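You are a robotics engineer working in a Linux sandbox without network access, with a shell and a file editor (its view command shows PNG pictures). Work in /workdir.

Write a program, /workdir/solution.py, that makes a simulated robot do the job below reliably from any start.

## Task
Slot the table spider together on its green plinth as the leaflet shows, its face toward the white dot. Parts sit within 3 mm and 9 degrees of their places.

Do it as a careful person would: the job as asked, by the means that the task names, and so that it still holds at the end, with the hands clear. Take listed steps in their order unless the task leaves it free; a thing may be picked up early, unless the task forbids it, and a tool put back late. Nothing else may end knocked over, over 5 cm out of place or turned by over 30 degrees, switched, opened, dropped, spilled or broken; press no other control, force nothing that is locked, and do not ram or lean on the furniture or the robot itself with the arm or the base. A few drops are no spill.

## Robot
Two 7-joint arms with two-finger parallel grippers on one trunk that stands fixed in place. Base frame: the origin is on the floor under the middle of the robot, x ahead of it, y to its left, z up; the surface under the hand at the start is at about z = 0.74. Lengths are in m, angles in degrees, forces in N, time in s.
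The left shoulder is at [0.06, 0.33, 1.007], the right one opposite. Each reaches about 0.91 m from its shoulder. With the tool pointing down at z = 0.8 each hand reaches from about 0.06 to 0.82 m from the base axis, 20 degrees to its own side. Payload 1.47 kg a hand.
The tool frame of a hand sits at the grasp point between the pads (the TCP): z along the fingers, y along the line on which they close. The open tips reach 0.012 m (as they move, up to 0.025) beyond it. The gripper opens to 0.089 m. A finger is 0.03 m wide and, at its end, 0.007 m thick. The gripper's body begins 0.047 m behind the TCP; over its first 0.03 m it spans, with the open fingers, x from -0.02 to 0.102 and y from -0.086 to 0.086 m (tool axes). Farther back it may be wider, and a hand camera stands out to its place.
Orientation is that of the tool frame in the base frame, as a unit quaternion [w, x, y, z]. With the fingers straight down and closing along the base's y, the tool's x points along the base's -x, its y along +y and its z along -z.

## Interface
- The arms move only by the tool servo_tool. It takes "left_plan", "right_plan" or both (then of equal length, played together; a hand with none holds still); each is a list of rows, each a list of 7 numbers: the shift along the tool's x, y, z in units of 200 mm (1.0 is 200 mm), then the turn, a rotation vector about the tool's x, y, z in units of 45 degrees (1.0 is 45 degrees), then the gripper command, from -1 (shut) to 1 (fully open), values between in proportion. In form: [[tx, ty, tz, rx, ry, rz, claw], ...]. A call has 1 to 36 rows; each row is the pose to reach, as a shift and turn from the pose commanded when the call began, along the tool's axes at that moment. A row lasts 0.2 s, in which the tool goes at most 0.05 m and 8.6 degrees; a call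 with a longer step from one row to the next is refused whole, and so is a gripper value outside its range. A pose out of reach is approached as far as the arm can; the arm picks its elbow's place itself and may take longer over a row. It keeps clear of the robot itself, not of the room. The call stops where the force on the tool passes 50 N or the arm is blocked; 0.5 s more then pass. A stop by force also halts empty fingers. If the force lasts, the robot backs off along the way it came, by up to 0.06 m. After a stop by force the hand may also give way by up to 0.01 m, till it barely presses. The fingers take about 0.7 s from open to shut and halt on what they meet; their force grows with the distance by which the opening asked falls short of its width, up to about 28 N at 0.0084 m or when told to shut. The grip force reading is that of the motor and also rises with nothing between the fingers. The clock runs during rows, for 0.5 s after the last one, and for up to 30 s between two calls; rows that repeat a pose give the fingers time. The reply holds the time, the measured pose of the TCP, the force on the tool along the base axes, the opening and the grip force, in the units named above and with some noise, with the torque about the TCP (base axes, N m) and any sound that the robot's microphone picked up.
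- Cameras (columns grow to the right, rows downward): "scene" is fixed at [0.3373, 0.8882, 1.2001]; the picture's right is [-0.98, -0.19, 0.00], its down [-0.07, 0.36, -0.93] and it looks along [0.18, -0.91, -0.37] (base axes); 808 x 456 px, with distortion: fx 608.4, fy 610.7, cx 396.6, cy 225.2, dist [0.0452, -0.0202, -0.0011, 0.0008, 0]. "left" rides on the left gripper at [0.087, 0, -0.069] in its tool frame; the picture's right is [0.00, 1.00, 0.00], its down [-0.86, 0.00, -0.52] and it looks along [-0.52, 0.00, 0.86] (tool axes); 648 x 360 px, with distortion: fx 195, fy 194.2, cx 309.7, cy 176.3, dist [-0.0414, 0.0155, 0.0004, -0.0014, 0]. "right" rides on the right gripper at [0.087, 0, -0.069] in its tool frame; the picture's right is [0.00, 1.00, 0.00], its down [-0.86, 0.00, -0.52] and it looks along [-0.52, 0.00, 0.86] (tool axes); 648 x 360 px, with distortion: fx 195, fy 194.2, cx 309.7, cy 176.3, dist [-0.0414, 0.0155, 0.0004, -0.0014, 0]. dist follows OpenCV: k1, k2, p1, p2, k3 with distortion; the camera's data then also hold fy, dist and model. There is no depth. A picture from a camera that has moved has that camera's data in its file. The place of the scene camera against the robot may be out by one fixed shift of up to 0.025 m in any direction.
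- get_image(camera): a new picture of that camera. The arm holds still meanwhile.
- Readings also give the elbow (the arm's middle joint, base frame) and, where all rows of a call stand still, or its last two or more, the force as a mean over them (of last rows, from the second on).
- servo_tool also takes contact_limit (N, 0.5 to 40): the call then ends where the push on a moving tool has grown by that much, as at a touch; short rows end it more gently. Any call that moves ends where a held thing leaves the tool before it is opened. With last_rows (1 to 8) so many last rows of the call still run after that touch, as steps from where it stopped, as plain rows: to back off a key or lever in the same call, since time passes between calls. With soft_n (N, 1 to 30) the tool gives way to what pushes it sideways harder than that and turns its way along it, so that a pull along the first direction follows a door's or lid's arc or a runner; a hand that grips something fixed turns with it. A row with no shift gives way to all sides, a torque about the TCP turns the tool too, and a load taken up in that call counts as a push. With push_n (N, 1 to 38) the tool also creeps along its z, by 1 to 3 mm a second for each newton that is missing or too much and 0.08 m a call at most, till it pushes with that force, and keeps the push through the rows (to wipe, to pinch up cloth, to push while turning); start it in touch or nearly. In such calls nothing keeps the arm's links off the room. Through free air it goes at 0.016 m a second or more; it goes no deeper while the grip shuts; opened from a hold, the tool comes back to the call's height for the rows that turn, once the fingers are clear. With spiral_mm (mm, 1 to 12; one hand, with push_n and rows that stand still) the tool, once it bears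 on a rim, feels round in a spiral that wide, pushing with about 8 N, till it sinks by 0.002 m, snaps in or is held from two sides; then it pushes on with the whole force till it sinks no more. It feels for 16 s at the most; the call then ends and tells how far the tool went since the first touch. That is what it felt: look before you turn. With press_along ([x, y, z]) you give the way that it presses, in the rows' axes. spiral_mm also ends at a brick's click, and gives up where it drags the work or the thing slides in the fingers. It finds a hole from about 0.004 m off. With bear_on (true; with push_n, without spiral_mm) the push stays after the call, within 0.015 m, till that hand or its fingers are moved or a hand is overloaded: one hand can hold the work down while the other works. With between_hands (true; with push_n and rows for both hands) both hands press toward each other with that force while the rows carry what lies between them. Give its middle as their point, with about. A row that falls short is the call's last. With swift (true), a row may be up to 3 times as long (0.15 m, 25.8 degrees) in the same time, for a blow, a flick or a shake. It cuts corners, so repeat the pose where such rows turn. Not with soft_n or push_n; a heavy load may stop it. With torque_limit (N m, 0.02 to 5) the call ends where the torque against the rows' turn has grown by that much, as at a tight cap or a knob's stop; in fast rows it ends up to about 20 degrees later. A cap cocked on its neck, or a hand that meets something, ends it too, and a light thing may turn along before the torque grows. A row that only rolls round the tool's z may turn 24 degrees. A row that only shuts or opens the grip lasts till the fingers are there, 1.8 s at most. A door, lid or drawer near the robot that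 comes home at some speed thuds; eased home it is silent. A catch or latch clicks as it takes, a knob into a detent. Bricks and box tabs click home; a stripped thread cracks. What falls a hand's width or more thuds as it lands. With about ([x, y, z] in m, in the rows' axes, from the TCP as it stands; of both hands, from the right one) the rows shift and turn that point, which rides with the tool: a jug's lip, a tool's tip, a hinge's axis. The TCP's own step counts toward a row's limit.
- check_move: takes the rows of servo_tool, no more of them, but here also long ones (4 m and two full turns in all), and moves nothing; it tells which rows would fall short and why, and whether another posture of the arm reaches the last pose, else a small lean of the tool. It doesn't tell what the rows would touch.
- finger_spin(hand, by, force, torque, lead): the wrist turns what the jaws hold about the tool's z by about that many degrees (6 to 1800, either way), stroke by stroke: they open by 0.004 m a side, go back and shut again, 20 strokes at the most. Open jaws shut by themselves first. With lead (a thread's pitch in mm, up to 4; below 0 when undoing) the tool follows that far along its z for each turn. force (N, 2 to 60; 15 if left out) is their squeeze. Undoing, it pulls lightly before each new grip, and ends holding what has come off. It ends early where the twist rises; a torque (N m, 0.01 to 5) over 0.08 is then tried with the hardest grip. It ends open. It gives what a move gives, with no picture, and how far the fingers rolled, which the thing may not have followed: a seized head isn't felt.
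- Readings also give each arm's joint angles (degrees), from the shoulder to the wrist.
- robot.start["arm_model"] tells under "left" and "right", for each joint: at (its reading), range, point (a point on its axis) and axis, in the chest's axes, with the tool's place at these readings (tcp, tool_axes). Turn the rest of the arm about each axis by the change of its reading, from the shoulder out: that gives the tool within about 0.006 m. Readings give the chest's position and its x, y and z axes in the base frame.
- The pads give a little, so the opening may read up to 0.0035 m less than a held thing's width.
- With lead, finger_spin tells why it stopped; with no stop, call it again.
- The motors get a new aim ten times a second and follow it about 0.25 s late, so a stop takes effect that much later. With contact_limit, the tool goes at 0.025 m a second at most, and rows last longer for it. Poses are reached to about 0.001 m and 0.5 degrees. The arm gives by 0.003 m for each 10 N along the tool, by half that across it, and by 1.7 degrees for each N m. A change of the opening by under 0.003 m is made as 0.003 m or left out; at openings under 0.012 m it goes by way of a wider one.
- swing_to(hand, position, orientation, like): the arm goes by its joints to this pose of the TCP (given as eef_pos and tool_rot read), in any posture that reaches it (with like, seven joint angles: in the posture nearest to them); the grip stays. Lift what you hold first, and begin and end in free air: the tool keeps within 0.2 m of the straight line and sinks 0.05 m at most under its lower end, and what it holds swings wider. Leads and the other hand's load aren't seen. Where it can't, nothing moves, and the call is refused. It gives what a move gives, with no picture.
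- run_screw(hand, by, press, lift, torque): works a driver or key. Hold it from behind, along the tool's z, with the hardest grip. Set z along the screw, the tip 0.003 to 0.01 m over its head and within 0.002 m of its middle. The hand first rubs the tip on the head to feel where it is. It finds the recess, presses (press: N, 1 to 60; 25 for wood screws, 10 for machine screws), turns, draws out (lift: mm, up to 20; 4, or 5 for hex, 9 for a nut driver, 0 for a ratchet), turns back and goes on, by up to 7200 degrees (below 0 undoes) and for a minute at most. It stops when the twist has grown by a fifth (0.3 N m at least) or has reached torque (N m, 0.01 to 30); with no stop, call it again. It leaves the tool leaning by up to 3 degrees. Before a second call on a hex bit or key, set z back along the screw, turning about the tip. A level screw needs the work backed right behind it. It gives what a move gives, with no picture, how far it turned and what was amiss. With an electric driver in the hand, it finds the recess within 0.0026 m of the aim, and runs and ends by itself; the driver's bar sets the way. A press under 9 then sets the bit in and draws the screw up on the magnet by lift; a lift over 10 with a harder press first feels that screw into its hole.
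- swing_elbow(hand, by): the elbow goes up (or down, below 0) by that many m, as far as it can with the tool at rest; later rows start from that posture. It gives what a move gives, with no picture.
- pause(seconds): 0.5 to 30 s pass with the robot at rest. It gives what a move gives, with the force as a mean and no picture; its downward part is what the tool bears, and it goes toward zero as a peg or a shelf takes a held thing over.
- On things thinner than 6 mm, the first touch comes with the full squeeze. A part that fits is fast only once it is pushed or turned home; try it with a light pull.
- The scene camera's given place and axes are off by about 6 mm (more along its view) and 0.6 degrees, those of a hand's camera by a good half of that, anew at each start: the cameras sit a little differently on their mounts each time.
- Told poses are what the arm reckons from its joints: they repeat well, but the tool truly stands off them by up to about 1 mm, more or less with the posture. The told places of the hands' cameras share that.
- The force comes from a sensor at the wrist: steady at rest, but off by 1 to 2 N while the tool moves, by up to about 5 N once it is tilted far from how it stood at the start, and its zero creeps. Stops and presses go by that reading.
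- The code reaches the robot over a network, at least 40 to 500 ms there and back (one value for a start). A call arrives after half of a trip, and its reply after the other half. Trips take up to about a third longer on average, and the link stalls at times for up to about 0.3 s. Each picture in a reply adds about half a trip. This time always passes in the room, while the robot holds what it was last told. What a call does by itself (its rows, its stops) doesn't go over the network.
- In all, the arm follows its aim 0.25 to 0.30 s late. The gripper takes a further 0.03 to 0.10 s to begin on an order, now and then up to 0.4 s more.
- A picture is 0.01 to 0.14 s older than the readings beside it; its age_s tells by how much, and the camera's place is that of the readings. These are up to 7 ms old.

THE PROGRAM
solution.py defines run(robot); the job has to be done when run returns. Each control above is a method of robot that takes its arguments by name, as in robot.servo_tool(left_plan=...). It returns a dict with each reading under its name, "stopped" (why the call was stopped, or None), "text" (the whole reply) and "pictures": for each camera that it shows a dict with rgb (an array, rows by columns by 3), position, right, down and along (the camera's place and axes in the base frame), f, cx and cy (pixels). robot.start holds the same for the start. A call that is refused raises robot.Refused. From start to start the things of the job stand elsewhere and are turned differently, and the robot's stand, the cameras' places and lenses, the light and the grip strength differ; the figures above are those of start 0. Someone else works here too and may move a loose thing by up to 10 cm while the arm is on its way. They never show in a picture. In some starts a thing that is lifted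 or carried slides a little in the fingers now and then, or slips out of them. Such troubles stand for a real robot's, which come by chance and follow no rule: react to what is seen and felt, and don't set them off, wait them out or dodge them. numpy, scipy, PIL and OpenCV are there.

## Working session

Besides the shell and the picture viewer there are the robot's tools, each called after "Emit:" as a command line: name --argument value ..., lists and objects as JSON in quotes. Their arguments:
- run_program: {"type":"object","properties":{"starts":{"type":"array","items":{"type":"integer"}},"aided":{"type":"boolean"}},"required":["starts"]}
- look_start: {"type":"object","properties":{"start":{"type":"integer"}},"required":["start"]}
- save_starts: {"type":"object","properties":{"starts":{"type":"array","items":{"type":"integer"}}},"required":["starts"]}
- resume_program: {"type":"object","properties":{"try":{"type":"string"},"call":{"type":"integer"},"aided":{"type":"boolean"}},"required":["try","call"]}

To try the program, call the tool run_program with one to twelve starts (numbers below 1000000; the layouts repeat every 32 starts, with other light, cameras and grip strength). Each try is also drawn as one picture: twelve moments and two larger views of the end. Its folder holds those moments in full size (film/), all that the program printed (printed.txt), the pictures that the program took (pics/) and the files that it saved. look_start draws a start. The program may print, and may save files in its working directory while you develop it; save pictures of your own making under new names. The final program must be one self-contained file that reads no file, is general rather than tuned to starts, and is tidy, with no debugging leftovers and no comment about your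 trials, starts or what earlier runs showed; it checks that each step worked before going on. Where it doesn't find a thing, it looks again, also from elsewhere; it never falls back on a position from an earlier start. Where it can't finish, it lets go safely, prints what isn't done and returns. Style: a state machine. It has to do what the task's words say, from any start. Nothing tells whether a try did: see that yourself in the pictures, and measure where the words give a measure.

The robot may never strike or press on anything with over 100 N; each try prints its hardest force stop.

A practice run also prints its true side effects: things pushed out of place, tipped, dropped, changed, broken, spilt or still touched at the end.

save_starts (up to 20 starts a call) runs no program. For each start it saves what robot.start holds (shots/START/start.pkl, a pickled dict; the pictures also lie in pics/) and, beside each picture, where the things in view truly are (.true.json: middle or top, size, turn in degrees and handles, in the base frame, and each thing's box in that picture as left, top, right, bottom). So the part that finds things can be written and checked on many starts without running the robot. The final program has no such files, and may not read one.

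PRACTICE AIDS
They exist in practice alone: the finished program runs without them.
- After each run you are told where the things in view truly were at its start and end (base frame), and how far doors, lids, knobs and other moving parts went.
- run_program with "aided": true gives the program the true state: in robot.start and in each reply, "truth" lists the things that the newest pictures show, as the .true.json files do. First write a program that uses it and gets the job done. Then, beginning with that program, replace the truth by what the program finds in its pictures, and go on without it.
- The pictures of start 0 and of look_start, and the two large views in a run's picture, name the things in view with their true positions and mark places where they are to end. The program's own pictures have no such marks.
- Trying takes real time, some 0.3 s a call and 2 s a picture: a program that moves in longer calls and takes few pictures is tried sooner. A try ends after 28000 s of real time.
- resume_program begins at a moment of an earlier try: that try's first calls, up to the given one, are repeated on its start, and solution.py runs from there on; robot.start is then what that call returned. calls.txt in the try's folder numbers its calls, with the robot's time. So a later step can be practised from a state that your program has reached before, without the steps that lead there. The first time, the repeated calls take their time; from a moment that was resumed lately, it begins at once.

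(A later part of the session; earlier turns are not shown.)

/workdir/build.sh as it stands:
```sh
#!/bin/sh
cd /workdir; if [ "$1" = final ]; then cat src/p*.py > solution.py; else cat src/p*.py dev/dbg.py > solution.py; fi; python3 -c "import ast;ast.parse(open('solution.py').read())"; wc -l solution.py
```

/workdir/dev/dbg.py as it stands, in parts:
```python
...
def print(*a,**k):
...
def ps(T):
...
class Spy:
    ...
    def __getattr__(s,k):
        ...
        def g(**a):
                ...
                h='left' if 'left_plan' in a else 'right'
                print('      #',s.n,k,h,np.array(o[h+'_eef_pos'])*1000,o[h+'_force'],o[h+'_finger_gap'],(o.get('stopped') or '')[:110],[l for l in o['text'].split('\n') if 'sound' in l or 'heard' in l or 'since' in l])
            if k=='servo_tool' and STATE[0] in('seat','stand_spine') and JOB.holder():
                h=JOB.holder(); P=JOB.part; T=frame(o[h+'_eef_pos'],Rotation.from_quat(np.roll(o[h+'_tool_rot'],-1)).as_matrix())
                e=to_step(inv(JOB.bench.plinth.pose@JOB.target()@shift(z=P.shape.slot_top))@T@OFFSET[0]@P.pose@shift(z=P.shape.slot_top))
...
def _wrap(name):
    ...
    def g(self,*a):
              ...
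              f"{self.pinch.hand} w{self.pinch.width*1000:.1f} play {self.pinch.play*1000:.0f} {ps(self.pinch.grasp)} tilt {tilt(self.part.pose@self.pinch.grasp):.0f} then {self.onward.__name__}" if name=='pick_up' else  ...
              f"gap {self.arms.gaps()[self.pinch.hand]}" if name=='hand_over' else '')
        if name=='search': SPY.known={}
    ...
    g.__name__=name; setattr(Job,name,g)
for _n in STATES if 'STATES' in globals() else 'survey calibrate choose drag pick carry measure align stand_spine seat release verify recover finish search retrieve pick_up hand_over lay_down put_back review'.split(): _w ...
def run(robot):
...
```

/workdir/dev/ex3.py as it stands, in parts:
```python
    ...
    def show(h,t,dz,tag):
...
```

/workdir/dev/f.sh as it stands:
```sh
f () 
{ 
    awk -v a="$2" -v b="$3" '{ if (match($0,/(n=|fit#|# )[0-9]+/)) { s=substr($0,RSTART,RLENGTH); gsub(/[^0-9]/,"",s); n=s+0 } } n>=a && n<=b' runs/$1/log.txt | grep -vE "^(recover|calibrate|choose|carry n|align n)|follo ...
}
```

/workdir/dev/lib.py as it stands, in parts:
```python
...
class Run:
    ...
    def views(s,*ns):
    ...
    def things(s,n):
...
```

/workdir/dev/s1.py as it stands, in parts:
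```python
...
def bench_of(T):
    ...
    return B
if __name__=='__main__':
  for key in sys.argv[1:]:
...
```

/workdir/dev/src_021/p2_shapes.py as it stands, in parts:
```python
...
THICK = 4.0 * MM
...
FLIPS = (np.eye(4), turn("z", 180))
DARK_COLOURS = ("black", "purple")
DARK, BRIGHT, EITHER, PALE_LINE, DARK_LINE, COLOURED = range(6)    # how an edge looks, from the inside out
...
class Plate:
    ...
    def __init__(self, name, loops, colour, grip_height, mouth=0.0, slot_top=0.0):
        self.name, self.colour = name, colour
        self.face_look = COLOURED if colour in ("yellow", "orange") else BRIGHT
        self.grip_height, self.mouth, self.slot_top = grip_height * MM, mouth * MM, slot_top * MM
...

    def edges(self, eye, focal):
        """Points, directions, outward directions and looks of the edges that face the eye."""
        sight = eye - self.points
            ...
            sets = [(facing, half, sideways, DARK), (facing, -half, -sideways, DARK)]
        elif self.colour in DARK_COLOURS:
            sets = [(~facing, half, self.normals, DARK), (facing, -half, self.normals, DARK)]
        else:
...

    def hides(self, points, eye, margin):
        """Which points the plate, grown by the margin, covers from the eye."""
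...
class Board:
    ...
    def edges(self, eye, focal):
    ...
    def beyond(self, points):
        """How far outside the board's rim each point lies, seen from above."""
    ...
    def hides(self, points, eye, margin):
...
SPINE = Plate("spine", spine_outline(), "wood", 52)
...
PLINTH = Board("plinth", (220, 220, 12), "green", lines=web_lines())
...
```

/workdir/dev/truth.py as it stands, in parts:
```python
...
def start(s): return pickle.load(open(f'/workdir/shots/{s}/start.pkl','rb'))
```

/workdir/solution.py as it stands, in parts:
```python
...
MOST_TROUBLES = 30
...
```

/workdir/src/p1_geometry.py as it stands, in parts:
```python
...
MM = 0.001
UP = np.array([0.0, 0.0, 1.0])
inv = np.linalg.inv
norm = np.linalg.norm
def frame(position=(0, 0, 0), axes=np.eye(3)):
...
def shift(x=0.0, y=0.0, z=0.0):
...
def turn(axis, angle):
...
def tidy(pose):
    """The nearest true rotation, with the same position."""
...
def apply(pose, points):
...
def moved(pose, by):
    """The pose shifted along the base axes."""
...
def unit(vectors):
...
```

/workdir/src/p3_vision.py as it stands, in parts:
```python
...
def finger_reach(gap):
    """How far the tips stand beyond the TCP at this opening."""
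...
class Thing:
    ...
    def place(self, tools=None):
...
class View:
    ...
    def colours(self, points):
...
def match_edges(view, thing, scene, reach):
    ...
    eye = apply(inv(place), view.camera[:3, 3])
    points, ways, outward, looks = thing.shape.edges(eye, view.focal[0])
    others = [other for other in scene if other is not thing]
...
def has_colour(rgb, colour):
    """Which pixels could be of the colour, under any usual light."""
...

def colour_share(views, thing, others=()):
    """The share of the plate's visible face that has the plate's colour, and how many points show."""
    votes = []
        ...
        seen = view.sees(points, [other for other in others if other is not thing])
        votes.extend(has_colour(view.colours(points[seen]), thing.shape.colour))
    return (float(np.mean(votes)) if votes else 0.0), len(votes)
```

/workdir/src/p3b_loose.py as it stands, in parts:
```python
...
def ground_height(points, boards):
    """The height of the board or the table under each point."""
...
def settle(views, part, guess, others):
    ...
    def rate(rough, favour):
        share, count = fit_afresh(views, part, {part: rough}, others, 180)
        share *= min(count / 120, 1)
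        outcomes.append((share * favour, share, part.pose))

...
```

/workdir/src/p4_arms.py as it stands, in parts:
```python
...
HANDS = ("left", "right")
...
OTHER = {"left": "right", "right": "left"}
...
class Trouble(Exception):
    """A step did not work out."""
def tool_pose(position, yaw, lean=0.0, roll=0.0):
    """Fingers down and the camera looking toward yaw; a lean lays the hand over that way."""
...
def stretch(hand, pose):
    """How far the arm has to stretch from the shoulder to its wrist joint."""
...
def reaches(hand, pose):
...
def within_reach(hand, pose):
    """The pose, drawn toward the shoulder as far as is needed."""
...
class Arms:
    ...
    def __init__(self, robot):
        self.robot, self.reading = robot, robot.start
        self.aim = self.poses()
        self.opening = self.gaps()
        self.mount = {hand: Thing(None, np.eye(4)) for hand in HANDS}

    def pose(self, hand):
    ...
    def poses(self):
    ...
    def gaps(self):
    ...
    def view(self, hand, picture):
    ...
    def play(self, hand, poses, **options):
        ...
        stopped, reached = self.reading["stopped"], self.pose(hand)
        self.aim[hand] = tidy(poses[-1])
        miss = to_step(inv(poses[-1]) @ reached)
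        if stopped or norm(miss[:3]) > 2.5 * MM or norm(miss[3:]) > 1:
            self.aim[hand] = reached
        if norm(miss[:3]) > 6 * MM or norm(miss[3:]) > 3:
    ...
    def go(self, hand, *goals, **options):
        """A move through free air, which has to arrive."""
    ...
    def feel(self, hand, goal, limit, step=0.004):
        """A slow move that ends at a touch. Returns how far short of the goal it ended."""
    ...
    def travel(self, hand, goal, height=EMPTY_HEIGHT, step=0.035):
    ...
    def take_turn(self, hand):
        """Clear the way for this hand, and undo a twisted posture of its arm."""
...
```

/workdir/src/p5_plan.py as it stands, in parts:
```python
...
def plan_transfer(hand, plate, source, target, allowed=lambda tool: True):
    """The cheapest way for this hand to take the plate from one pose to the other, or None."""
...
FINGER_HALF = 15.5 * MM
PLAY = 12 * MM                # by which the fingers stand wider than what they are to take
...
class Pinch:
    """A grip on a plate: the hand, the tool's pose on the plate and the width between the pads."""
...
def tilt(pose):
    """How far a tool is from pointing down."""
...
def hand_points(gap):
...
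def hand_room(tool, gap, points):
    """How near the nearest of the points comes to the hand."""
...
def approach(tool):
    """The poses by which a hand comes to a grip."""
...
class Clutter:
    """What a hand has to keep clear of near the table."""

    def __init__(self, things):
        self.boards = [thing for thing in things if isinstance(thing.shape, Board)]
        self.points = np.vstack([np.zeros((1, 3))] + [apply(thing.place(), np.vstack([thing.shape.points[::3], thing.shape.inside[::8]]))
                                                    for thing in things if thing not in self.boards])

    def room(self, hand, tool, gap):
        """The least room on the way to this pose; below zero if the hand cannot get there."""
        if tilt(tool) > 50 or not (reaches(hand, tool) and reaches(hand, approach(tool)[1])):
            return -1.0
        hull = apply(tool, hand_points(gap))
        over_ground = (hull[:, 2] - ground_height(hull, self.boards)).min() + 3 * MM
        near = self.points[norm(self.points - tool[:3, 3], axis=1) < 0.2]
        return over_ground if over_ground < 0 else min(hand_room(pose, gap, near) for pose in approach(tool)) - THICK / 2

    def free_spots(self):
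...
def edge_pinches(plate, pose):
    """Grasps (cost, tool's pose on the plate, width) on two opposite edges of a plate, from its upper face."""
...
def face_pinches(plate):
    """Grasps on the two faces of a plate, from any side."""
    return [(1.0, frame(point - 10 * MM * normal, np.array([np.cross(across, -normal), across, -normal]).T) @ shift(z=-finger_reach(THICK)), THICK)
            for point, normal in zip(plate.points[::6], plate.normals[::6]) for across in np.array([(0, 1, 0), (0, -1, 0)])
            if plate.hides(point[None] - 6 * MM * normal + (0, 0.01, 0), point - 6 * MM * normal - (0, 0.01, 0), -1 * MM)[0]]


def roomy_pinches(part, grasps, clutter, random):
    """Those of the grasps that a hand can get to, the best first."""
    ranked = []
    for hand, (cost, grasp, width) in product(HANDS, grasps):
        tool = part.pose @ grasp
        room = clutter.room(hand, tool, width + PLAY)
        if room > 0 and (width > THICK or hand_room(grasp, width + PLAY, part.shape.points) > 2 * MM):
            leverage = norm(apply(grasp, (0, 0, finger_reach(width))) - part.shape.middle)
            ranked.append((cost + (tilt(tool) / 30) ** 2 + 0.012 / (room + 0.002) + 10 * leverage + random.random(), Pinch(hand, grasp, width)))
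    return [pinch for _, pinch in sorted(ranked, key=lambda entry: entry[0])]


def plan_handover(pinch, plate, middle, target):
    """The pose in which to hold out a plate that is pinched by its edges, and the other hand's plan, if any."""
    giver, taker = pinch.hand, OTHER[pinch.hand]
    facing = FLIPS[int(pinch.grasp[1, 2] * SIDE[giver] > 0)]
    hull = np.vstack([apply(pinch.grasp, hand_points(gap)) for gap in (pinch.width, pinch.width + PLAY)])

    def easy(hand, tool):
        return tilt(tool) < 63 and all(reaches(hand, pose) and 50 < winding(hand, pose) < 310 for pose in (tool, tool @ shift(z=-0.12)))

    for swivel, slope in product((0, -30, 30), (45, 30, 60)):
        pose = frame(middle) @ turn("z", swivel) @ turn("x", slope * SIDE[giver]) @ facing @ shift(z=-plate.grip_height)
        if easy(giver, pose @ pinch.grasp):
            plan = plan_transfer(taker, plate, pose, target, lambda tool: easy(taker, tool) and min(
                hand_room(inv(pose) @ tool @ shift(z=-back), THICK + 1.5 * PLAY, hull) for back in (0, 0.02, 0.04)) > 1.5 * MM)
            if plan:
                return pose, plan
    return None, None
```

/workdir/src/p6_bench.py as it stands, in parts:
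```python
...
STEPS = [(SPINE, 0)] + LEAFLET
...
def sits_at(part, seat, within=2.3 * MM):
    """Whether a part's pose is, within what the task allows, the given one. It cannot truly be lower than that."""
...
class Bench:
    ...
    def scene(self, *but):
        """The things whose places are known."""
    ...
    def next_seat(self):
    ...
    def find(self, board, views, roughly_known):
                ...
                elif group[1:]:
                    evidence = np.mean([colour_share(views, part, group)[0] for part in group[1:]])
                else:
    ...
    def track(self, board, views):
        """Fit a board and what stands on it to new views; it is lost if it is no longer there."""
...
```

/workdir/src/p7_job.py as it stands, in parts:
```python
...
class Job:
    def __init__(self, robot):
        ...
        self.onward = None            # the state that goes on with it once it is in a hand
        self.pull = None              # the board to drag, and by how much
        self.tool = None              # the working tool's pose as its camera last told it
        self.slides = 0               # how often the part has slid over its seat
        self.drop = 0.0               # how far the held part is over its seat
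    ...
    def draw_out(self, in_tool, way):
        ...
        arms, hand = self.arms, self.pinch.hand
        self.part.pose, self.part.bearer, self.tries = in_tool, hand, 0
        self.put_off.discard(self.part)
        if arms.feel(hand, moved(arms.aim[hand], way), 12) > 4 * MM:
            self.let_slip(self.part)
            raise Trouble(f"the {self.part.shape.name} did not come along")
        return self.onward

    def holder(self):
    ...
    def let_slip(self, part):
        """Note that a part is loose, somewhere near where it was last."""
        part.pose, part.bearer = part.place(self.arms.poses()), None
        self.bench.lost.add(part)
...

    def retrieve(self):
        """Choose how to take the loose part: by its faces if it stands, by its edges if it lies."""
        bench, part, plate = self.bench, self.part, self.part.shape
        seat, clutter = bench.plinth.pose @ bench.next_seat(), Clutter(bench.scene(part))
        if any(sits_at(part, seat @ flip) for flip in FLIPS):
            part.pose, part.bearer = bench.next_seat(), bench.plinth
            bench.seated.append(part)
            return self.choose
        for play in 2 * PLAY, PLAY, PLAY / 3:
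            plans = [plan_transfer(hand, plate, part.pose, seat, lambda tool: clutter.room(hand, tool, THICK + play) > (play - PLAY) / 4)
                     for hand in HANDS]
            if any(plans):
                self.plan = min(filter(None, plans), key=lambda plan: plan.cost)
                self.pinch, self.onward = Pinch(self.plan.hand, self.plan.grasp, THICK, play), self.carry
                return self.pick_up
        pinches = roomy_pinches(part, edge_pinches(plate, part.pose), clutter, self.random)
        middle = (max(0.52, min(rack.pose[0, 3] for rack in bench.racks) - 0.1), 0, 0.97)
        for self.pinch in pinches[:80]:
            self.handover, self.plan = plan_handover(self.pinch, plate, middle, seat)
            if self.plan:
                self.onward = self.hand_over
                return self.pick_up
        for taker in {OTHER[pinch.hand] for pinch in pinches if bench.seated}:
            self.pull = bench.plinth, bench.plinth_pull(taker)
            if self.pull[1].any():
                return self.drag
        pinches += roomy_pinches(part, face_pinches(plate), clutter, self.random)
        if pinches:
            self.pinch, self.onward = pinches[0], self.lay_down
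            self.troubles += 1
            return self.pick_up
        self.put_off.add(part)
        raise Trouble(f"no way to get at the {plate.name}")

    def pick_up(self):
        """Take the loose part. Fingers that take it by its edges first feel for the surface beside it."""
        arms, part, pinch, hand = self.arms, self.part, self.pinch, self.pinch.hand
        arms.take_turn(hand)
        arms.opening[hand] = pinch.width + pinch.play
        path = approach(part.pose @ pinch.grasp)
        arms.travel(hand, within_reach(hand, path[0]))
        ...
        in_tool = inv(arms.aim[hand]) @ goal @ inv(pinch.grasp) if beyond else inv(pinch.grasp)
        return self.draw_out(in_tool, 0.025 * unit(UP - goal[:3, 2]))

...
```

View /workdir/dev/a.png

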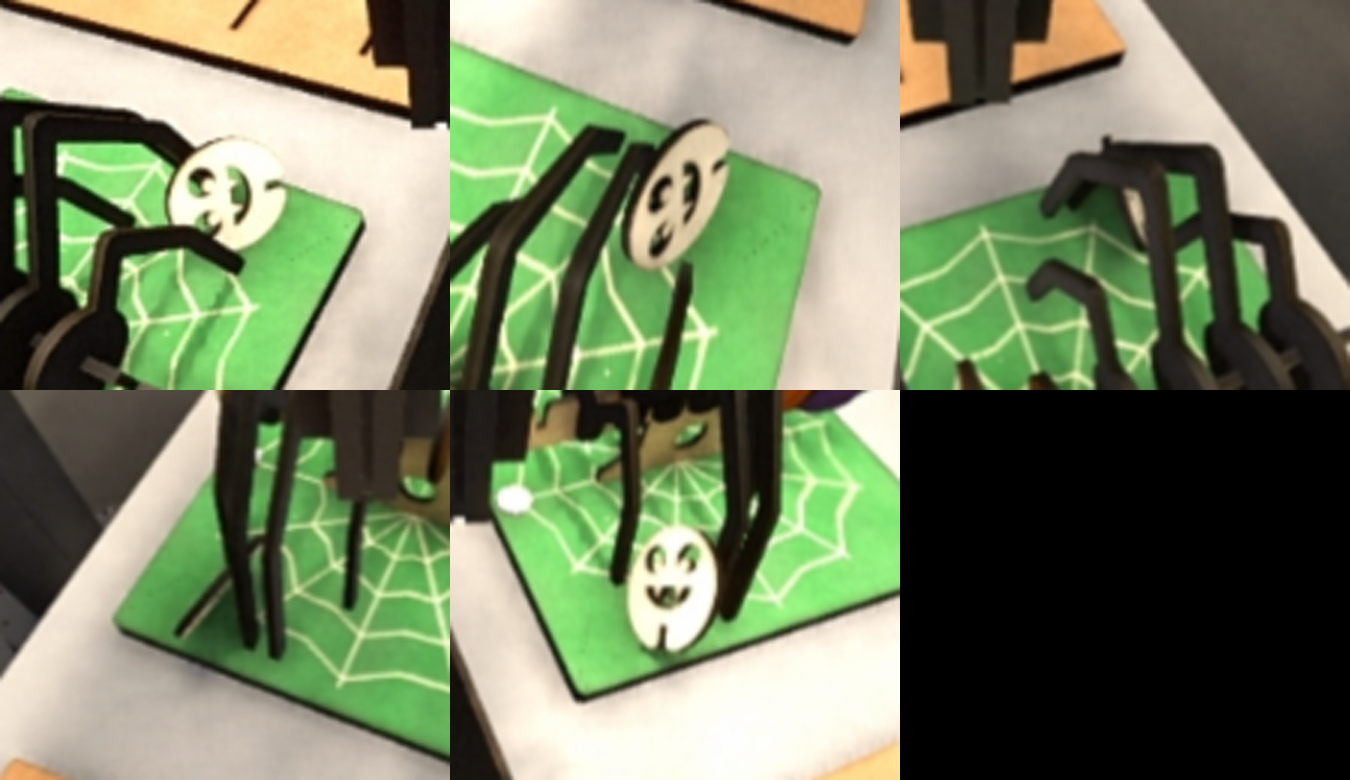

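```bash
cd /workdir; . dev/f.sh; f 026_start30 168 186 | cut -c1-200; cd dev; cat > r1.py <<'E'
import sys; keys=sys.argv[1:]; sys.argv=sys.argv[:1]
from s1 import *
class RB: start={f'{h}_{k}':v for h in HANDS for k,v in (('eef_pos',[.4,0,1]),('tool_rot',[0,0,1,0]),('finger_gap',0))}
def job_at(key):
    a=key.split(':'); R=Run(':'.join(a[:2])); n=min(k for k in R.L if k>int(a[2])); T=R.things(n)
    J=Job(RB); J.bench=B=bench_of(T); B.dragged={b:np.zeros(3) for b in B.boards}; B.seated.sort(key=lambda t:(t.shape is not SPINE,-t.pose[0,3]))
    J.part=[t for t in T[3:] if t.bearer is None and t.shape is STEPS[len(B.seated)][0]][0]
    return J
if __name__=='__main__':
  for key in keys:
    J=job_at(key); part=J.part; C=Clutter(J.bench.scene(part)); print(key,ps(part.pose),part.pose[:3,1])
    for nm,G in ('edge',edge_pinches(part.shape,part.pose)),('face',face_pinches(part.shape)):
        out=[]
        for cost,g,w in G:
            tool=part.pose@g; near=C.points[norm(C.points-tool[:3,3],axis=1)<.2]; hull=apply(tool,hand_points(w+PLAY))
            out.append((min(hand_room(p,w+PLAY,near) for p in approach(tool))*1000-2,(hull[:,2]-ground_height(hull,C.boards)).min()*1000+3,tilt(tool),*[reaches(h,tool) for h in HANDS],w*1000))
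        out=np.array(out); print(nm,len(out)); print(out[np.argsort(-np.minimum(out[:,0],out[:,1]))[:6]].round(1))
E
python3 r1.py 26:30:709 26:25:43
```

```text
 fit#175 track l+l+l+l+l 0.94 plinth[1.5 1.1 -0.0 | -0.1 -0.1 0.1]
 fit#175 track l+l+l+l+l 0.96 leg r:1.00/567 leg rack[-0.2 0.3 0.3 | 0.1 0.1 -0.1]
 fit#185 track l+l+l+l+l 0.96 plinth[-0.0 -0.1 0.0 | 0.0 0.1 -0.0]
26:30:709 [522.95 -219.21 763.24 | -41.75 -48.90 -69.83] [ 0.8734 -0.2137 -0.4377]
edge 170
[[-1.2  1.  78.   1.   1.  51.2]
 [-2.1  2.9 78.4  1.   1.  51.5]
 [-2.8 -2.3 64.   1.   1.  51.2]
 [-3.8 -3.8 76.7  1.   1.  50.5]
 [-4.8 -1.1 64.   1.   1.  51.5]
 [-6.  13.5 79.   1.   1.  52.6]]
face 42
[[-0.3 12.9 59.7  0.   1.   4. ]
 [-0.6 19.5 46.3  0.   1.   4. ]
 [-0.6 16.3 46.3  0.   1.   4. ]
 [-4.7 26.5 31.5  0.   1.   4. ]
 [-4.7 26.5 31.5  0.   1.   4. ]
 [-5.8 -8.4 41.1  0.   1.   4. ]]
26:25:43 [739.19 -262.97 754.60 | -90.00 0.00 -90.53] [ 0.  0. -1.]
edge 175
[[42.8  5.9  0.   0.   0.  72. ]
 [42.7  5.9  0.   0.   0.  72. ]
 [42.7  5.9  0.   0.   0.  72. ]
 [42.7  5.9  0.   0.   0.  72. ]
 [42.7  5.9  0.   0.   0.  72. ]
 [42.7  5.9  0.   0.   0.  71.9]]
face 200
[[ 48.  -52.4  90.    0.    0.    4. ]
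 [ 48.  -52.4  90.    0.    0.    4. ]
 [ 48.  -52.4  90.    0.    0.    4. ]
 [ 48.  -52.4  90.    0.    0.    4. ]
 [ 48.  -52.4  90.    0.    0.    4. ]
 [ 48.  -52.4  90.    0.    0.    4. ]]
```

```bash
cd /workdir; grep -n "has slipped out" -B12 runs/026_start30/log.txt | cut -c1-230 | head -30; grep -E "^(15[2-9]|16[0-3]) " runs/026_start30/joints.txt | sed -E 's/L \[.*\] R \[[^]]*\]//' | cut -c1-200; sed -n 152,163p runs/026_start30/calls.txt | cut -c1-200
```

```text
102-      @ 137 [-0.  -0.  -0.6] [-0.2 -0.   0.2] F [0.29 0.41 0.2 ]
103-release n=137 t=243.4 large disc     
104-verify n=139 t=247.0 large disc     
105-      fit#141 track r 0.96 plint:0.99/297 plinth[-0.2 0.3 -0.2 | 0.1 0.1 -0.0]
106-      fit#141 sits_right r+l 0.97 plint:0.99/536 large:1.00/262 plinth[-0.0 0.0 -0.1 | -0.0 0.1 0.0] cam[-0.1 0.0 0.2 | 0.1 0.0 -0.0] large disc[-0.2 0.7 -0.5 | 0.7 0.5 -0.3]
107-choose n=142 t=251.5      
108-pick n=142 t=251.5 medium disc  right cost 0.0   
109-      fit#144 track r 0.98 disc :1.00/159 disc rack[-0.0 -0.0 -0.0 | 0.0 -0.0 0.0]
110-      fit#146 track r 1.00 disc :1.00/164 disc rack[0.1 0.4 -0.3 | -0.1 0.0 0.0]
111-      fit#148 track r 0.92 disc :1.00/152 face:0.00/0 small:0.67/66 disc rack[0.0 -0.3 0.5 | 0.0 0.0 0.0]
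112-      # 150 servo_tool right [ 608.  -508.7  830.8] [0.5, -0.4, 0.3] 0.0 stopped in row 6 (right hand): the held thing left the tool; the commanded pose is now the measured one []
113-carry n=150 t=262.9 medium disc     
114:carry: the medium disc has slipped out of the fingers
152 servo_tool ['right_plan']  [0.4, -0.3702, 1.0] ["right joints allow a turn about the tool's z of: [360.0, -110.0]"]
153 swing_to ['position', 'orientation', 'like']  [0.4002, -0.3699, 1.0002] []
154 servo_tool ['right_plan']  [0.5211, -0.107, 0.9185] ["right joints allow a turn about the tool's z of: [260.0, -100.0]"]
156 servo_tool ['right_plan']  [0.6509, -0.1671, 0.9183] ["right joints allow a turn about the tool's z of: [280.0, -100.0]"]
158 servo_tool ['right_plan']  [0.6915, -0.1071, 0.9174] ["right joints allow a turn about the tool's z of: [240.0, -140.0]"]
160 servo_tool ['right_plan']  [0.6928, -0.1242, 0.9208] ["right joints allow a turn about the tool's z of: [100.0, -280.0]"]
162 servo_tool ['right_plan']  [0.5217, -0.1235, 0.921] ["right joints allow a turn about the tool's z of: [40.0, -310.0]"]
152 276.7 s servo_tool
153 277.9 s swing_to
154 280.6 s servo_tool
155 280.7 s get_image
156 282.6 s servo_tool
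157 282.7 s get_image
158 284.8 s servo_tool
159 284.9 s get_image
160 289.6 s servo_tool
161 289.7 s get_image
162 291.8 s servo_tool
163 291.9 s get_image
```

```bash
cd /workdir; cat > dev/ed.py <<'E'
def sub(f,a,b,n=1):
    f='/workdir/'+f; s=open(f).read(); assert s.count(a)>=1,(f,a); open(f,'w').write(s.replace(a,b) if n==0 else s.replace(a,b,n))
E
python3 - <<'E'
exec(open('/workdir/dev/ed.py').read())
sub('src/p2_shapes.py','''    def edges(self, eye, focal):
        """Points, directions, outward directions and looks of the edges that face the eye."""''','''    def edges(self, eye, focal, lying):
        """Points, directions, outward directions and looks of the edges that face the eye. Lying in the light, only black is dark."""''')
sub('src/p2_shapes.py','''        elif self.colour in DARK_COLOURS:''','''        elif self.colour == "black" or (self.colour in DARK_COLOURS and not lying):''')
sub('src/p2_shapes.py','''    def edges(self, eye, focal):
        normals''','''    def edges(self, eye, focal, lying):
        normals''')
sub('src/p2_shapes.py','COLOURED if colour in ("yellow", "orange") else BRIGHT','COLOURED if colour in ("yellow", "orange") else BRIGHT')
sub('src/p3_vision.py','thing.shape.edges(eye, view.focal[0])','thing.shape.edges(eye, view.focal[0], abs(place[2, 1]) > 0.6)')
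sub('src/p3_vision.py','''def colour_share(views, thing, others=()):
    """The share of the plate's visible face that has the plate's colour, and how many points show."""''','''def colour_share(views, thing, colour, others=()):
    """The share of the plate's visible face that has the colour."""''')
sub('src/p3_vision.py','''        votes.extend(has_colour(view.colours(points[seen]), thing.shape.colour))
    return (float(np.mean(votes)) if votes else 0.0), len(votes)''','''        votes.extend(has_colour(view.colours(points[seen]), colour))
    return float(np.mean(votes)) if votes else 0.0''')
sub('src/p6_bench.py','colour_share(views, part, group)[0]','colour_share(views, part, part.shape.colour, group)')
sub('src/p3b_loose.py','''        share *= min(count / 120, 1)
''','''        share *= min(count / 120, 1) * np.interp(colour_share(views, part, PLINTH.colour, others), (0.4, 0.7), (1, 0))
''')
sub('src/p7_job.py','''            raise Trouble(f"the {self.part.shape.name} did not come along")
''','''            raise Trouble(f"the {self.part.shape.name} did not come along")
        self.check_grip()
''')
sub('src/p4_arms.py','''        self.aim = self.poses()
''','''        self.aim = self.poses()
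        self.last_hold = self.poses()     # where each hand last was with something between its fingers
''')
sub('src/p4_arms.py','''        self.aim[hand] = tidy(poses[-1])
''','''        self.aim[hand] = tidy(poses[-1])
        if stopped or self.gaps()[hand] > 1 * MM:
            self.last_hold[hand] = reached
''')
sub('src/p7_job.py','part.place(self.arms.poses()), None','part.place(self.arms.last_hold), None')
E
cd dev;  export OMP_NUM_THREADS=1 OPENBLAS_NUM_THREADS=1; python3 s1.py 26:22:120 26:22:140 19:7:162 20:1:149 20:2:144 26:30:175 > s1_c.txt & python3 s1.py 20:2:253 20:2:358 20:2:404 20:1:414 24:11:355 20:2:209 > s1_d.txt; wait; cat s1_c.txt s1_d.txt; python3 - <<'E'
import sys; sys.argv=['']
from s1 import *
R=Run('26:30'); ns=[k for k in sorted(R.L) if k<=209][-5:]; V=R.views(*ns); T=R.things(209); B=bench_of(T); part=[t for t in T[3:] if t.bearer is None][0]; B.lost={part}; B.track(B.plinth,V)
print(B.find_part(part,V,B.plinth.pose[:3,3]),ps(part.pose))
E
```

```text
26:22:120:120 large disc share 0.98 err 1 away 49 tilt 90 vs 90 16s
26:22:140:140 large disc share 0.97 err 2 away 60 tilt 90 vs 90 16s
19:7:162:162 large disc share 0.97 err 1 away 43 tilt 90 vs 90 14s
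20:1:149:149 large disc share 0.94 err 1 away 39 tilt 90 vs 90 13s
20:2:144:144 large disc share 0.93 err 1 away 131 tilt 91 vs 90 15s
20:2:253:253 large disc share 0.97 err 3 away 17 tilt 90 vs 90 15s
20:2:358:358 large disc share 0.98 err 3 away 14 tilt 90 vs 90 16s
20:2:404:404 large disc share 0.33 err 71 away 2 tilt 0 vs 89 15s
20:1:414:414 long leg pair share 0.67 err 1 away 59 tilt 90 vs 90 11s
24:11:355:355 short leg pair share 0.83 err 1 away 60 tilt 90 vs 90 11s
20:2:209:209 large disc share 0.28 err 194 away 129 tilt 142 vs 84 14s
0.19960923470739053 [576.96 -119.51 762.95 | 23.72 52.18 17.51]
```

```bash
cd /workdir/dev; python3 s2.py 20:2:404 20:2:209 | cut -c1-100
```

```text
20:2:404:404 ('large body disc', [0.625, 0.017, 0.788], 85.0, 0)
0.89 [-0.066  0.063 -0.022] 57
0.82 [-0.064  0.066 -0.022] 69
0.78 [ 0.027  0.088 -0.02 ] 18
0.76 [ 0.024  0.09  -0.02 ] 3
0.75 [-0.023  0.063 -0.019] 21
0.73 [-0.019  0.06  -0.023] 64
0.71 [-0.021  0.063 -0.019] 31
0.7 [-0.085  0.085 -0.015] 19
20:2:209:209 ('large body disc', [0.605, -0.107, 0.784], 85.0, 142)
0.92 [-0.047  0.186 -0.019] 60
0.84 [-0.045  0.187 -0.021] 66
0.82 [ 0.046  0.213 -0.013] 8
0.8 [-0.004  0.186 -0.013] 20
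0.79 [-0.003  0.183 -0.018] 57
0.79 [ 0.046  0.22  -0.014] 80
0.77 [ 0.038  0.216 -0.002] 65
0.74 [ 0.054  0.224 -0.021] 62
```

View /workdir/dev/a.png

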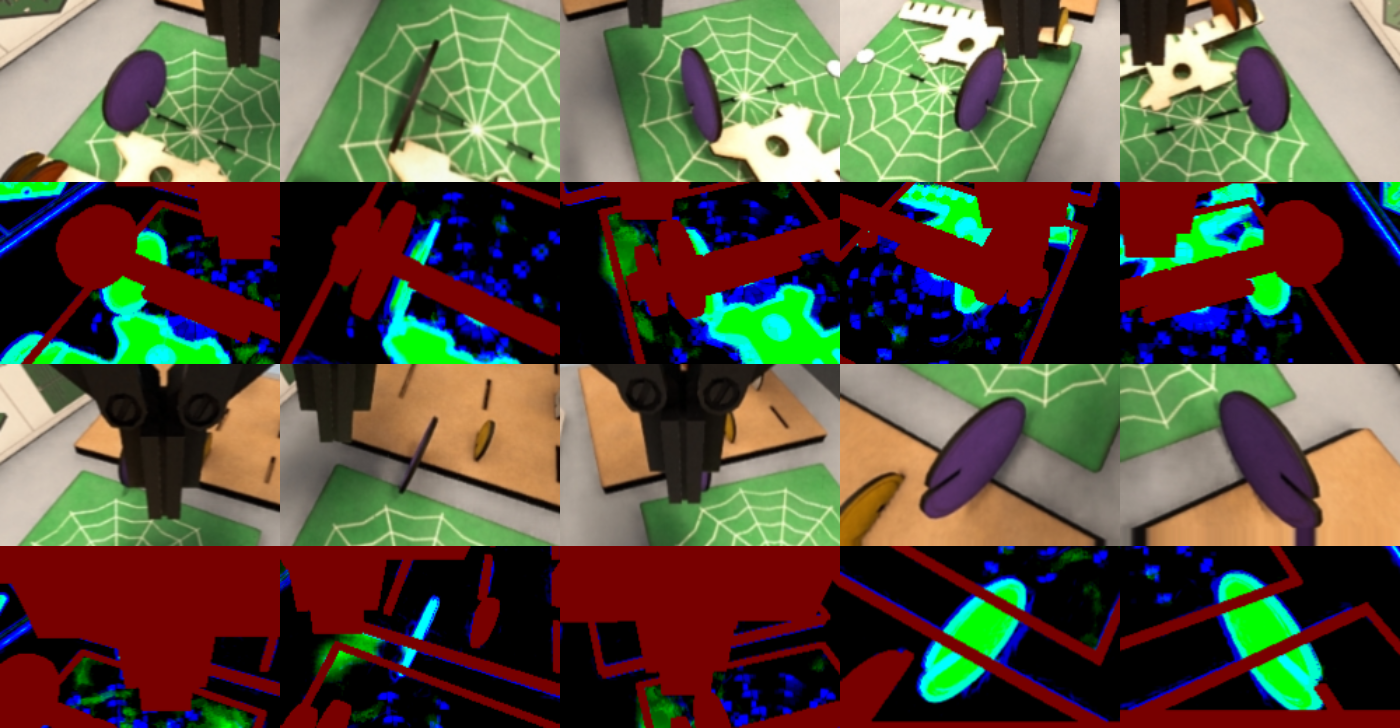

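```bash
cd /workdir; python3 - <<'E'
exec(open('/workdir/dev/ed.py').read())
sub('src/p5_plan.py','''    """What a hand has to keep clear of near the table."""

    def __init__(self, things):
        self.boards = [thing for thing in things if isinstance(thing.shape, Board)]
        self.points = np.vstack([np.zeros((1, 3))] + [apply(thing.place(), np.vstack([thing.shape.points[::3], thing.shape.inside[::8]]))
                                                    for thing in things if thing not in self.boards])

    def room(self, hand, tool, gap):
        """The least room on the way to this pose; below zero if the hand cannot get there."""
        if tilt(tool) > 50 or not (reaches(hand, tool) and reaches(hand, approach(tool)[1])):
            return -1.0
        hull = apply(tool, hand_points(gap))
        over_ground = (hull[:, 2] - ground_height(hull, self.boards)).min() + 3 * MM
        near = self.points[norm(self.points - tool[:3, 3], axis=1) < 0.2]
        return over_ground if over_ground < 0 else min(hand_room(pose, gap, near) for pose in approach(tool)) - THICK / 2
''','''    """What a hand, and a loose part, have to keep clear of near the table."""

    def __init__(self, things):
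        self.boards = [thing for thing in things if isinstance(thing.shape, Board)]
        self.plates = [(thing.shape, thing.place()) for thing in things if thing not in self.boards]
        self.points = np.vstack([np.zeros((1, 3))] + [apply(place, np.vstack([plate.points[::3], plate.inside[::8]])) for plate, place in self.plates])

    def room(self, hand, tool, gap):
        """The least room on the way to this pose; below zero if the hand cannot get there."""
        if tilt(tool) > 65 or not (reaches(hand, tool) and reaches(hand, approach(tool)[1])):
            return -1.0
        hull = apply(tool, hand_points(gap))
        over_ground = (hull[:, 2] - ground_height(hull, self.boards)).min() + 3 * MM
        near = self.points[norm(self.points - tool[:3, 3], axis=1) < 0.2]
        return over_ground if over_ground < 0 else min(hand_room(pose, gap, near) for pose in approach(tool)) - THICK / 2

    def lets_by(self, part, *ways):
        """Whether a loose part can go these ways, one after the other, without running into a plate."""
        rim = apply(part.pose, part.shape.points[::2])
        for way in ways:
            if any(plate.hides(apply(inv(place), rim), apply(inv(place), rim + way), -1 * MM).any() for plate, place in self.plates):
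                return False
            rim = rim + way
        return True

    def lets_out(self, part, tool):
        """Whether the part can follow a hand that leaves as it came."""
        return self.lets_by(part, (approach(tool)[2] - tool)[:3, 3], 0.12 * UP)
''')
sub('src/p5_plan.py','''    """Grasps on the two faces of a plate, from any side."""
    return [(1.0, frame(point - 10 * MM * normal, np.array([np.cross(across, -normal), across, -normal]).T) @ shift(z=-finger_reach(THICK)), THICK)
            for point, normal in zip(plate.points[::6], plate.normals[::6]) for across in np.array([(0, 1, 0), (0, -1, 0)])
            if plate.hides(point[None] - 6 * MM * normal + (0, 0.01, 0), point - 6 * MM * normal - (0, 0.01, 0), -1 * MM)[0]]


def roomy_pinches(part, grasps, clutter, random):
    """Those of the grasps that a hand can get to, the best first."""
    ranked = []
    for hand, (cost, grasp, width) in product(HANDS, grasps):
        tool = part.pose @ grasp
        room = clutter.room(hand, tool, width + PLAY)
        if room > 0 and (width > THICK or hand_room(grasp, width + PLAY, part.shape.points) > 2 * MM):
            leverage = norm(apply(grasp, (0, 0, finger_reach(width))) - part.shape.middle)
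            ranked.append((cost + (tilt(tool) / 30) ** 2 + 0.012 / (room + 0.002) + 10 * leverage + random.random(), Pinch(hand, grasp, width)))
    return [pinch for _, pinch in sorted(ranked, key=lambda entry: entry[0])]
''','''    """Grasps on the two faces of a plate, from any side."""
    grasps, through = [], np.array([0, 0.01, 0])
    for point, normal in zip(plate.points[::4], plate.normals[::4]):
        if plate.hides(point[None] - 6 * MM * normal + through, point - 6 * MM * normal - through, -1 * MM)[0]:
            site = frame(point - 6 * MM * normal, np.array([np.cross(unit(through), -normal), unit(through), -normal]).T)
            for flip, pitch in product(FLIPS, (0, -25, 25, -50, 50)):
                tip = turn("y", pitch) @ shift(x=pitch / 5 * MM, z=4 * MM)
                grasps.append((1 + (pitch / 25) ** 2, site @ flip @ tip @ shift(z=-finger_reach(THICK)), THICK))
    return grasps


def roomy_pinches(part, grasps, play, clutter, random):
    """Those of the grasps that a hand can get to and bring the part out with, the best first."""
    ranked = []
    for hand, (cost, grasp, width) in product(HANDS, grasps):
        tool = part.pose @ grasp
        room = clutter.room(hand, tool, width + play)
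        if room > 0 and (width > THICK or hand_room(grasp, width + play, part.shape.points) > 2 * MM) and clutter.lets_out(part, tool):
            leverage = norm(apply(grasp, (0, 0, finger_reach(width))) - part.shape.middle)
            ranked.append((cost + (tilt(tool) / 30) ** 2 + 0.012 / (room + 0.002) + 10 * leverage + random.random(), Pinch(hand, grasp, width, play)))
    return [pinch for _, pinch in sorted(ranked, key=lambda entry: entry[0])]


def plan_nudge(part, clutter, random):
    """How a fingertip can slide a loose part toward more room: the hand, its pose as it touches and the way; or None."""
    plate, rim = part.shape, apply(part.pose, part.shape.points[::2])
    middle, normal = rim.mean(0), part.pose[:3, 1] * np.sign(part.pose[2, 1])
    if normal[2] > 0.7:
        spots = apply(part.pose, plate.inside) + normal * THICK / 2
    else:
        spots, normal = rim[rim[:, 2] > rim[:, 2].max() - 0.012], UP

    def promise(way):
        room = np.minimum(norm((rim + way)[:, None, :2] - clutter.points[:, :2], axis=2).min(1), 0.04).mean()
        far = min(stretch(hand, tool_pose(middle + way, 0)) for hand in HANDS) - 0.57
        astray = min(board.shape.beyond(apply(inv(board.pose), middle + way)) for board in clutter.boards) + 0.012
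        return room - max(far, 0) - 0.7 * max(astray, 0) - 0.05 * norm(way) + random.uniform(0, 0.003)

    ways = [length * turn("z", bearing)[:3, 0] for bearing, length in product(range(0, 360, 15), (0.02, 0.04, 0.06))]
    ways = [way for way in ways if clutter.lets_by(part, way) and (ground_height(rim + way, clutter.boards) < rim[:, 2] + 0.5 * MM).all()]
    for way in sorted(ways, key=promise, reverse=True)[:12]:
        touches = []
        for spot in random.choice(spots, 300):
            tool = tool_pose(spot, random.uniform(0, 360), *random.uniform(-45, 45, 2) * random.random())
            corner = np.clip(-10 * normal @ tool[:3, :2], -1, 1) * (FINGER_HALF, 7 * MM)
            tool, hand = tool @ shift(*-corner, -finger_reach(0)), random.choice(HANDS)
            room = clutter.room(hand, tool, 0)
            if room > 0 and hand_room(moved(tool, 4 * MM * UP), 0, rim) > 0 and min(clutter.room(hand, moved(tool, way * share), 0) for share in (0.5, 1)) > 0:
                touches.append(((tilt(tool) / 30) ** 2 + 0.012 / (room + 0.002) + 60 * norm(spot - middle - 0.01 * unit(way)), str(hand), tool))
        if touches:
            return *min(touches, key=lambda touch: touch[0])[1:], way
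    return None
''')
s=open('/workdir/src/p7_job.py').read()
a=s.index('    def retrieve(self):'); b=s.index('    def pick_up(self):')
s=s[:a]+'''    def retrieve(self):
        """Choose how to go on with the loose part. If it is hemmed in, or will not be taken, it is first slid elsewhere."""
        bench, part = self.bench, self.part
        seat, clutter = bench.plinth.pose @ bench.next_seat(), Clutter(bench.scene(part))
        if any(sits_at(part, seat @ flip) for flip in FLIPS):
            part.pose, part.bearer = bench.next_seat(), bench.plinth
            bench.seated.append(part)
            return self.choose
        ways = [self.by_its_grip, self.by_its_edges, self.by_any_pinch, self.by_a_nudge]
        for way in ways[::-1] if self.tries % 4 == 3 else ways:
            state = way(part, seat, clutter)
            if state:
                return state
        self.put_off.add(part)
        self.troubles += 3
        raise Trouble(f"no way to get at the {part.shape.name}")

    def by_its_grip(self, part, seat, clutter):
        """A part that still stands can be taken as from its rack."""
        for play in 2 * PLAY, PLAY, PLAY / 3:
            plans = [plan_transfer(hand, part.shape, part.pose, seat, lambda tool: clutter.room(hand, tool, THICK + play) > (play - PLAY) / 4
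                                   and tilt(tool) < 50 and clutter.lets_out(part, tool)) for hand in HANDS]
            if any(plans):
                self.plan = min(filter(None, plans), key=lambda plan: plan.cost)
                self.pinch, self.onward = Pinch(self.plan.hand, self.plan.grasp, THICK, play), self.carry
                return self.pick_up

    def by_its_edges(self, part, seat, clutter):
        """One that lies is taken by its edges and handed over; the plinth may have to come nearer to the taker."""
        bench = self.bench
        pinches = roomy_pinches(part, edge_pinches(part.shape, part.pose), PLAY, clutter, self.random)
        middle = (max(0.52, min(rack.pose[0, 3] for rack in bench.racks) - 0.1), 0, 0.97)
        for self.pinch in pinches[:80]:
            self.handover, self.plan = plan_handover(self.pinch, part.shape, middle, seat)
            if self.plan:
                self.onward = self.hand_over
                return self.pick_up
        for taker in {OTHER[pinch.hand] for pinch in pinches if bench.seated}:
            self.pull = bench.plinth, bench.plinth_pull(taker)
            if self.pull[1].any():
                return self.drag

    def by_any_pinch(self, part, seat, clutter):
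        """Any other hold will do to lay it down on a free place."""
        for play in PLAY, PLAY / 2:
            pinches = roomy_pinches(part, edge_pinches(part.shape, part.pose) + face_pinches(part.shape), play, clutter, self.random)
            if pinches:
                self.pinch, self.onward = pinches[0], self.lay_down
                self.troubles += 1
                return self.pick_up

    def by_a_nudge(self, part, seat, clutter):
        self.touch = plan_nudge(part, clutter, self.random)
        return self.touch and self.nudge

    def nudge(self):
        """Set a fingertip lightly on the loose part and draw it along."""
        arms, part, (hand, tool, way) = self.arms, self.part, self.touch
        self.troubles += 1
        self.tries += 1
        arms.take_turn(hand)
        arms.opening[hand] = 0.0
        path = approach(moved(tool, 3 * MM * UP))
        arms.travel(hand, within_reach(hand, path[0]))
        arms.go(hand, *path[1:3], step=0.015)
        if arms.feel(hand, path[-1], 3, step=0.003) > 2 * MM:
            raise Trouble(f"something is in the way of the fingers at the {part.shape.name}")
        arms.feel(hand, moved(tool, -4 * MM * UP), 3, step=0.001)
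        pressed = moved(arms.aim[hand], -0.7 * MM * UP)
        arms.go(hand, pressed)
        short = arms.feel(hand, moved(pressed, way), 10, step=0.003)
        part.pose = moved(part.pose, way - short * unit(way))
        arms.go(hand, *approach(moved(arms.aim[hand], 3 * MM * UP))[::-1], step=0.01)
        return self.search

'''+s[b:]
open('/workdir/src/p7_job.py','w').write(s)
sub('src/p7_job.py','''        self.pull = None              # the board to drag, and by how much
''','''        self.pull = None              # the board to drag, and by how much
        self.touch = None             # how a fingertip slides a loose part
''')
sub('src/p7_job.py','''        self.part.pose, self.part.bearer, self.tries = in_tool, hand, 0
        self.put_off.discard(self.part)
''','''        self.part.pose, self.part.bearer = in_tool, hand
''')
sub('src/p7_job.py','''        self.check_grip()
        return self.onward
''','''        self.check_grip()
        self.tries = 0
        self.put_off.discard(self.part)
        return self.onward
''')
sub('src/p7_job.py','return self.draw_out(in_tool, 0.025 * unit(UP - goal[:3, 2]))','return self.draw_out(in_tool, (path[2] - path[-1])[:3, 3])')
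sub('dev/dbg.py','pick_up hand_over','pick_up nudge hand_over')
sub('dev/dbg.py','''              f"gap {self.arms''','''              f"{self.touch[0]} {ps(self.touch[1])} tilt {tilt(self.touch[1]):.0f} way {self.touch[2]*1000}" if name=='nudge' else '',
              f"gap {self.arms''')
E
cd dev; cat > r2.py <<'E'
import sys; keys2=sys.argv[1:]; sys.argv=sys.argv[:1]
from r1 import *
for key in keys2:
    J=job_at(key); t0=time.time(); st=J.retrieve(); print(key,st.__name__,J.onward and J.onward.__name__,J.pinch and (J.pinch.hand,J.pinch.width,J.pinch.play,tilt(J.part.pose@J.pinch.grasp)),f'{time.time()-t0:.0f}s')
    t0=time.time(); n=plan_nudge(J.part,Clutter(J.bench.scene(J.part)),J.random); print('  nudge',n and (n[0],ps(n[1]),tilt(n[1]),n[2]),f'{time.time()-t0:.0f}s')
E
python3 r2.py 26:30:709 26:25:43
```

```text
Traceback (most recent call last):
  File "/workdir/dev/r2.py", line 4, in <module>
    J=job_at(key); t0=time.time(); st=J.retrieve(); print(key,st.__name__,J.onward and J.onward.__name__,J.pinch and (J.pinch.hand,J.pinch.width,J.pinch.play,tilt(J.part.pose@J.pinch.grasp)),f'{time.time()-t0:.0f}s')
                                      ~~~~~~~~~~^^
  File "/workdir/src/p7_job.py", line 388, in retrieve
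    raise Trouble(f"no way to get at the {part.shape.name}")
s1.Trouble: no way to get at the face
```

```bash
cd /workdir/dev; cat > r3.py <<'E'
import sys; sys.argv=sys.argv[:1]
from r1 import *
J=job_at('26:30:709'); part=J.part; C=Clutter(J.bench.scene(part)); rim=apply(part.pose,part.shape.points[::2])
for plate,place in C.plates:
    l=apply(inv(place),rim); h=plate.hides(l,l+1e-4,-1*MM)
    if h.any(): print(plate.name,l[h]*1000)
print([b for b in range(0,360,30) if C.lets_by(part,0.03*turn('z',b)[:3,0])],C.lets_by(part,.1*UP), (ground_height(rim,C.boards)-rim[:,2]).max())
for play in PLAY,PLAY/2:
  t0=time.time(); G=edge_pinches(part.shape,part.pose)+face_pinches(part.shape); print(len(G),sum(C.room(h,part.pose@g,w+play)>0 for c,g,w in G for h in HANDS),time.time()-t0)
E
python3 r3.py
```

```text
long leg pair [[88.6158  0.8376 45.9862]]
[] False -0.0009707931354198118
480 5 0.6739988327026367
480 5 0.6587507724761963
```

```bash
cd /workdir; python3 - <<'E'
exec(open('/workdir/dev/ed.py').read())
sub('src/p5_plan.py','''        """Whether a loose part can go these ways, one after the other, without running into a plate."""
        rim = apply(part.pose, part.shape.points[::2])
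        for way in ways:
            if any(plate.hides(apply(inv(place), rim), apply(inv(place), rim + way), -1 * MM).any() for plate, place in self.plates):
                return False
            rim = rim + way
        return True
''','''        """Whether a loose part can go these ways, one after the other, without running into a plate. Where it leans on one does not count."""
        body = apply(part.pose, np.vstack([part.shape.points[::2], part.shape.inside[::5]]))
        for plate, place in self.plates:
            stops = [apply(inv(place), body + by) for by in np.cumsum([0 * UP, *ways], axis=0)]
            apart = ~plate.hides(stops[0], stops[0], 1.5 * MM)
            if any(plate.hides(start[apart], end[apart], -1 * MM).any() for start, end in zip(stops, stops[1:])):
                return False
        return True
''')
E
cd dev; python3 r3.py; python3 r2.py 26:30:709 26:25:43
```

```text
long leg pair [[88.6158  0.8376 45.9862]]
[210] False -0.0009707931354198118
480 5 0.6544406414031982
480 5 0.6547653675079346
26:30:709 nudge None None 3s
  nudge ('right', '[531.84 -227.23 819.55 | -178.37 -6.04 -128.92]', 6.25078115368139, array([-0.0386, -0.0104,  0.    ])) 1s
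26:25:43 nudge None None 2s
  nudge ('right', '[794.60 -270.94 783.68 | 164.09 7.54 96.18]', 17.562965847662582, array([-0.06,  0.  ,  0.  ])) 1s
```

```bash
cd /workdir; cat dev/force.py fb.sh; ./build.sh; cd dev; timeout 500 python3 mc.py 1 60 > mc1.txt 2>&1 & cd /workdir/dev; timeout 500 python3 mc.py 2 60 > mc2.txt 2>&1; wait; cat mc1.txt mc2.txt
```

```text
# ---- practice only: open the fingers on the way, to rehearse the recovery
import random
_carry=Job.carry; _DONE=set(); _ARM=[None]
def _servo(**a):
    if _ARM[0] is not None:
        key=[k for k in a if k.endswith('_plan')][0]
        if key.startswith(JOB.plan.hand) and len(a[key])>4:
            u=_ARM[0]; _ARM[0]=None; i=int(u*(len(a[key])-1)); rows=[list(r) for r in a[key][:i+2]]
            for r in rows[i:]: r[6]=-0.72
            o=Spy.__getattr__(SPY,'servo_tool')(**{key:rows}); print('DROP',len(JOB.bench.seated),JOB.part.shape.name,round(u,2),o[key[:-5]+'_eef_pos'])
            o=Spy.__getattr__(SPY,'servo_tool')(**{key:[[0,0,0,0,0,0,-1]]}); o['stopped']='forced drop'
            return o
    return Spy.__getattr__(SPY,'servo_tool')(**a)
def carry(self):
    k=len(self.bench.seated); SPY.servo_tool=_servo
    rng=random.Random(int(SPY.start['left_eef_pos'][0]*1e4)*100+k+SEED*7919+int(SPY.start['pictures']['scene']['cx']*1000))
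    if k not in _DONE and rng.random()<RATE: _DONE.add(k); _ARM[0]=rng.random()
    return _carry(self)
Job.carry=carry
#!/bin/sh
cd /workdir; ./build.sh; echo "RATE=$1; SEED=${2:-0}; MOST_TROUBLES=${3:-16}" >> solution.py; cat dev/force.py >> solution.py
1991 solution.py
1 5 small disc flat pick_up>lay_down [66. 39.  2.] 1s
26 7 long leg pair up pick_up>lay_down [-20.  33.  56.] 3s
42 5 small disc up pick_up>lay_down [ 37. -29.  20.] 0s
47 7 long leg pair flat pick_up>lay_down [-26. -21.   2.] 3s
[(('flat', 'nudge'), 4), (('flat', 'pick_up>hand_over'), 25), (('flat', 'pick_up>lay_down'), 2), (('up', 'pick_up>carry'), 27), (('up', 'pick_up>lay_down'), 2)]
2 5 small disc up pick_up>lay_down [ 91. -35.  20.] 0s
17 3 large disc flat pick_up>lay_down [  8. -81.   2.] 4s
37 2 medium disc up pick_up>lay_down [123.  -6.  17.] 0s
45 2 medium disc flat pick_up>lay_down [100. -31.   2.] 1s
49 8 long leg pair flat pick_up>lay_down [-85. -13.   2.] 4s
[(('flat', 'nudge'), 8), (('flat', 'pick_up>hand_over'), 28), (('flat', 'pick_up>lay_down'), 3), (('up', 'pick_up>carry'), 19), (('up', 'pick_up>lay_down'), 2)]
```

```bash
cd /workdir; sed -i 's/_ARM\[0\]=rng.random()/_ARM[0]=rng.uniform(ULOW,1)/' dev/force.py; cat > fb.sh <<'E'
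#!/bin/sh
cd /workdir; ./build.sh; echo "RATE=$1; SEED=${2:-0}; MOST_TROUBLES=${3:-16}; ULOW=${4:-0}" >> solution.py; cat dev/force.py >> solution.py
E
./fb.sh 0.45 1 24 0.5; sed -i 's/\^nudge/^nudge|^lay_down/' dev/sm.sh
```

```text
1991 solution.py
```

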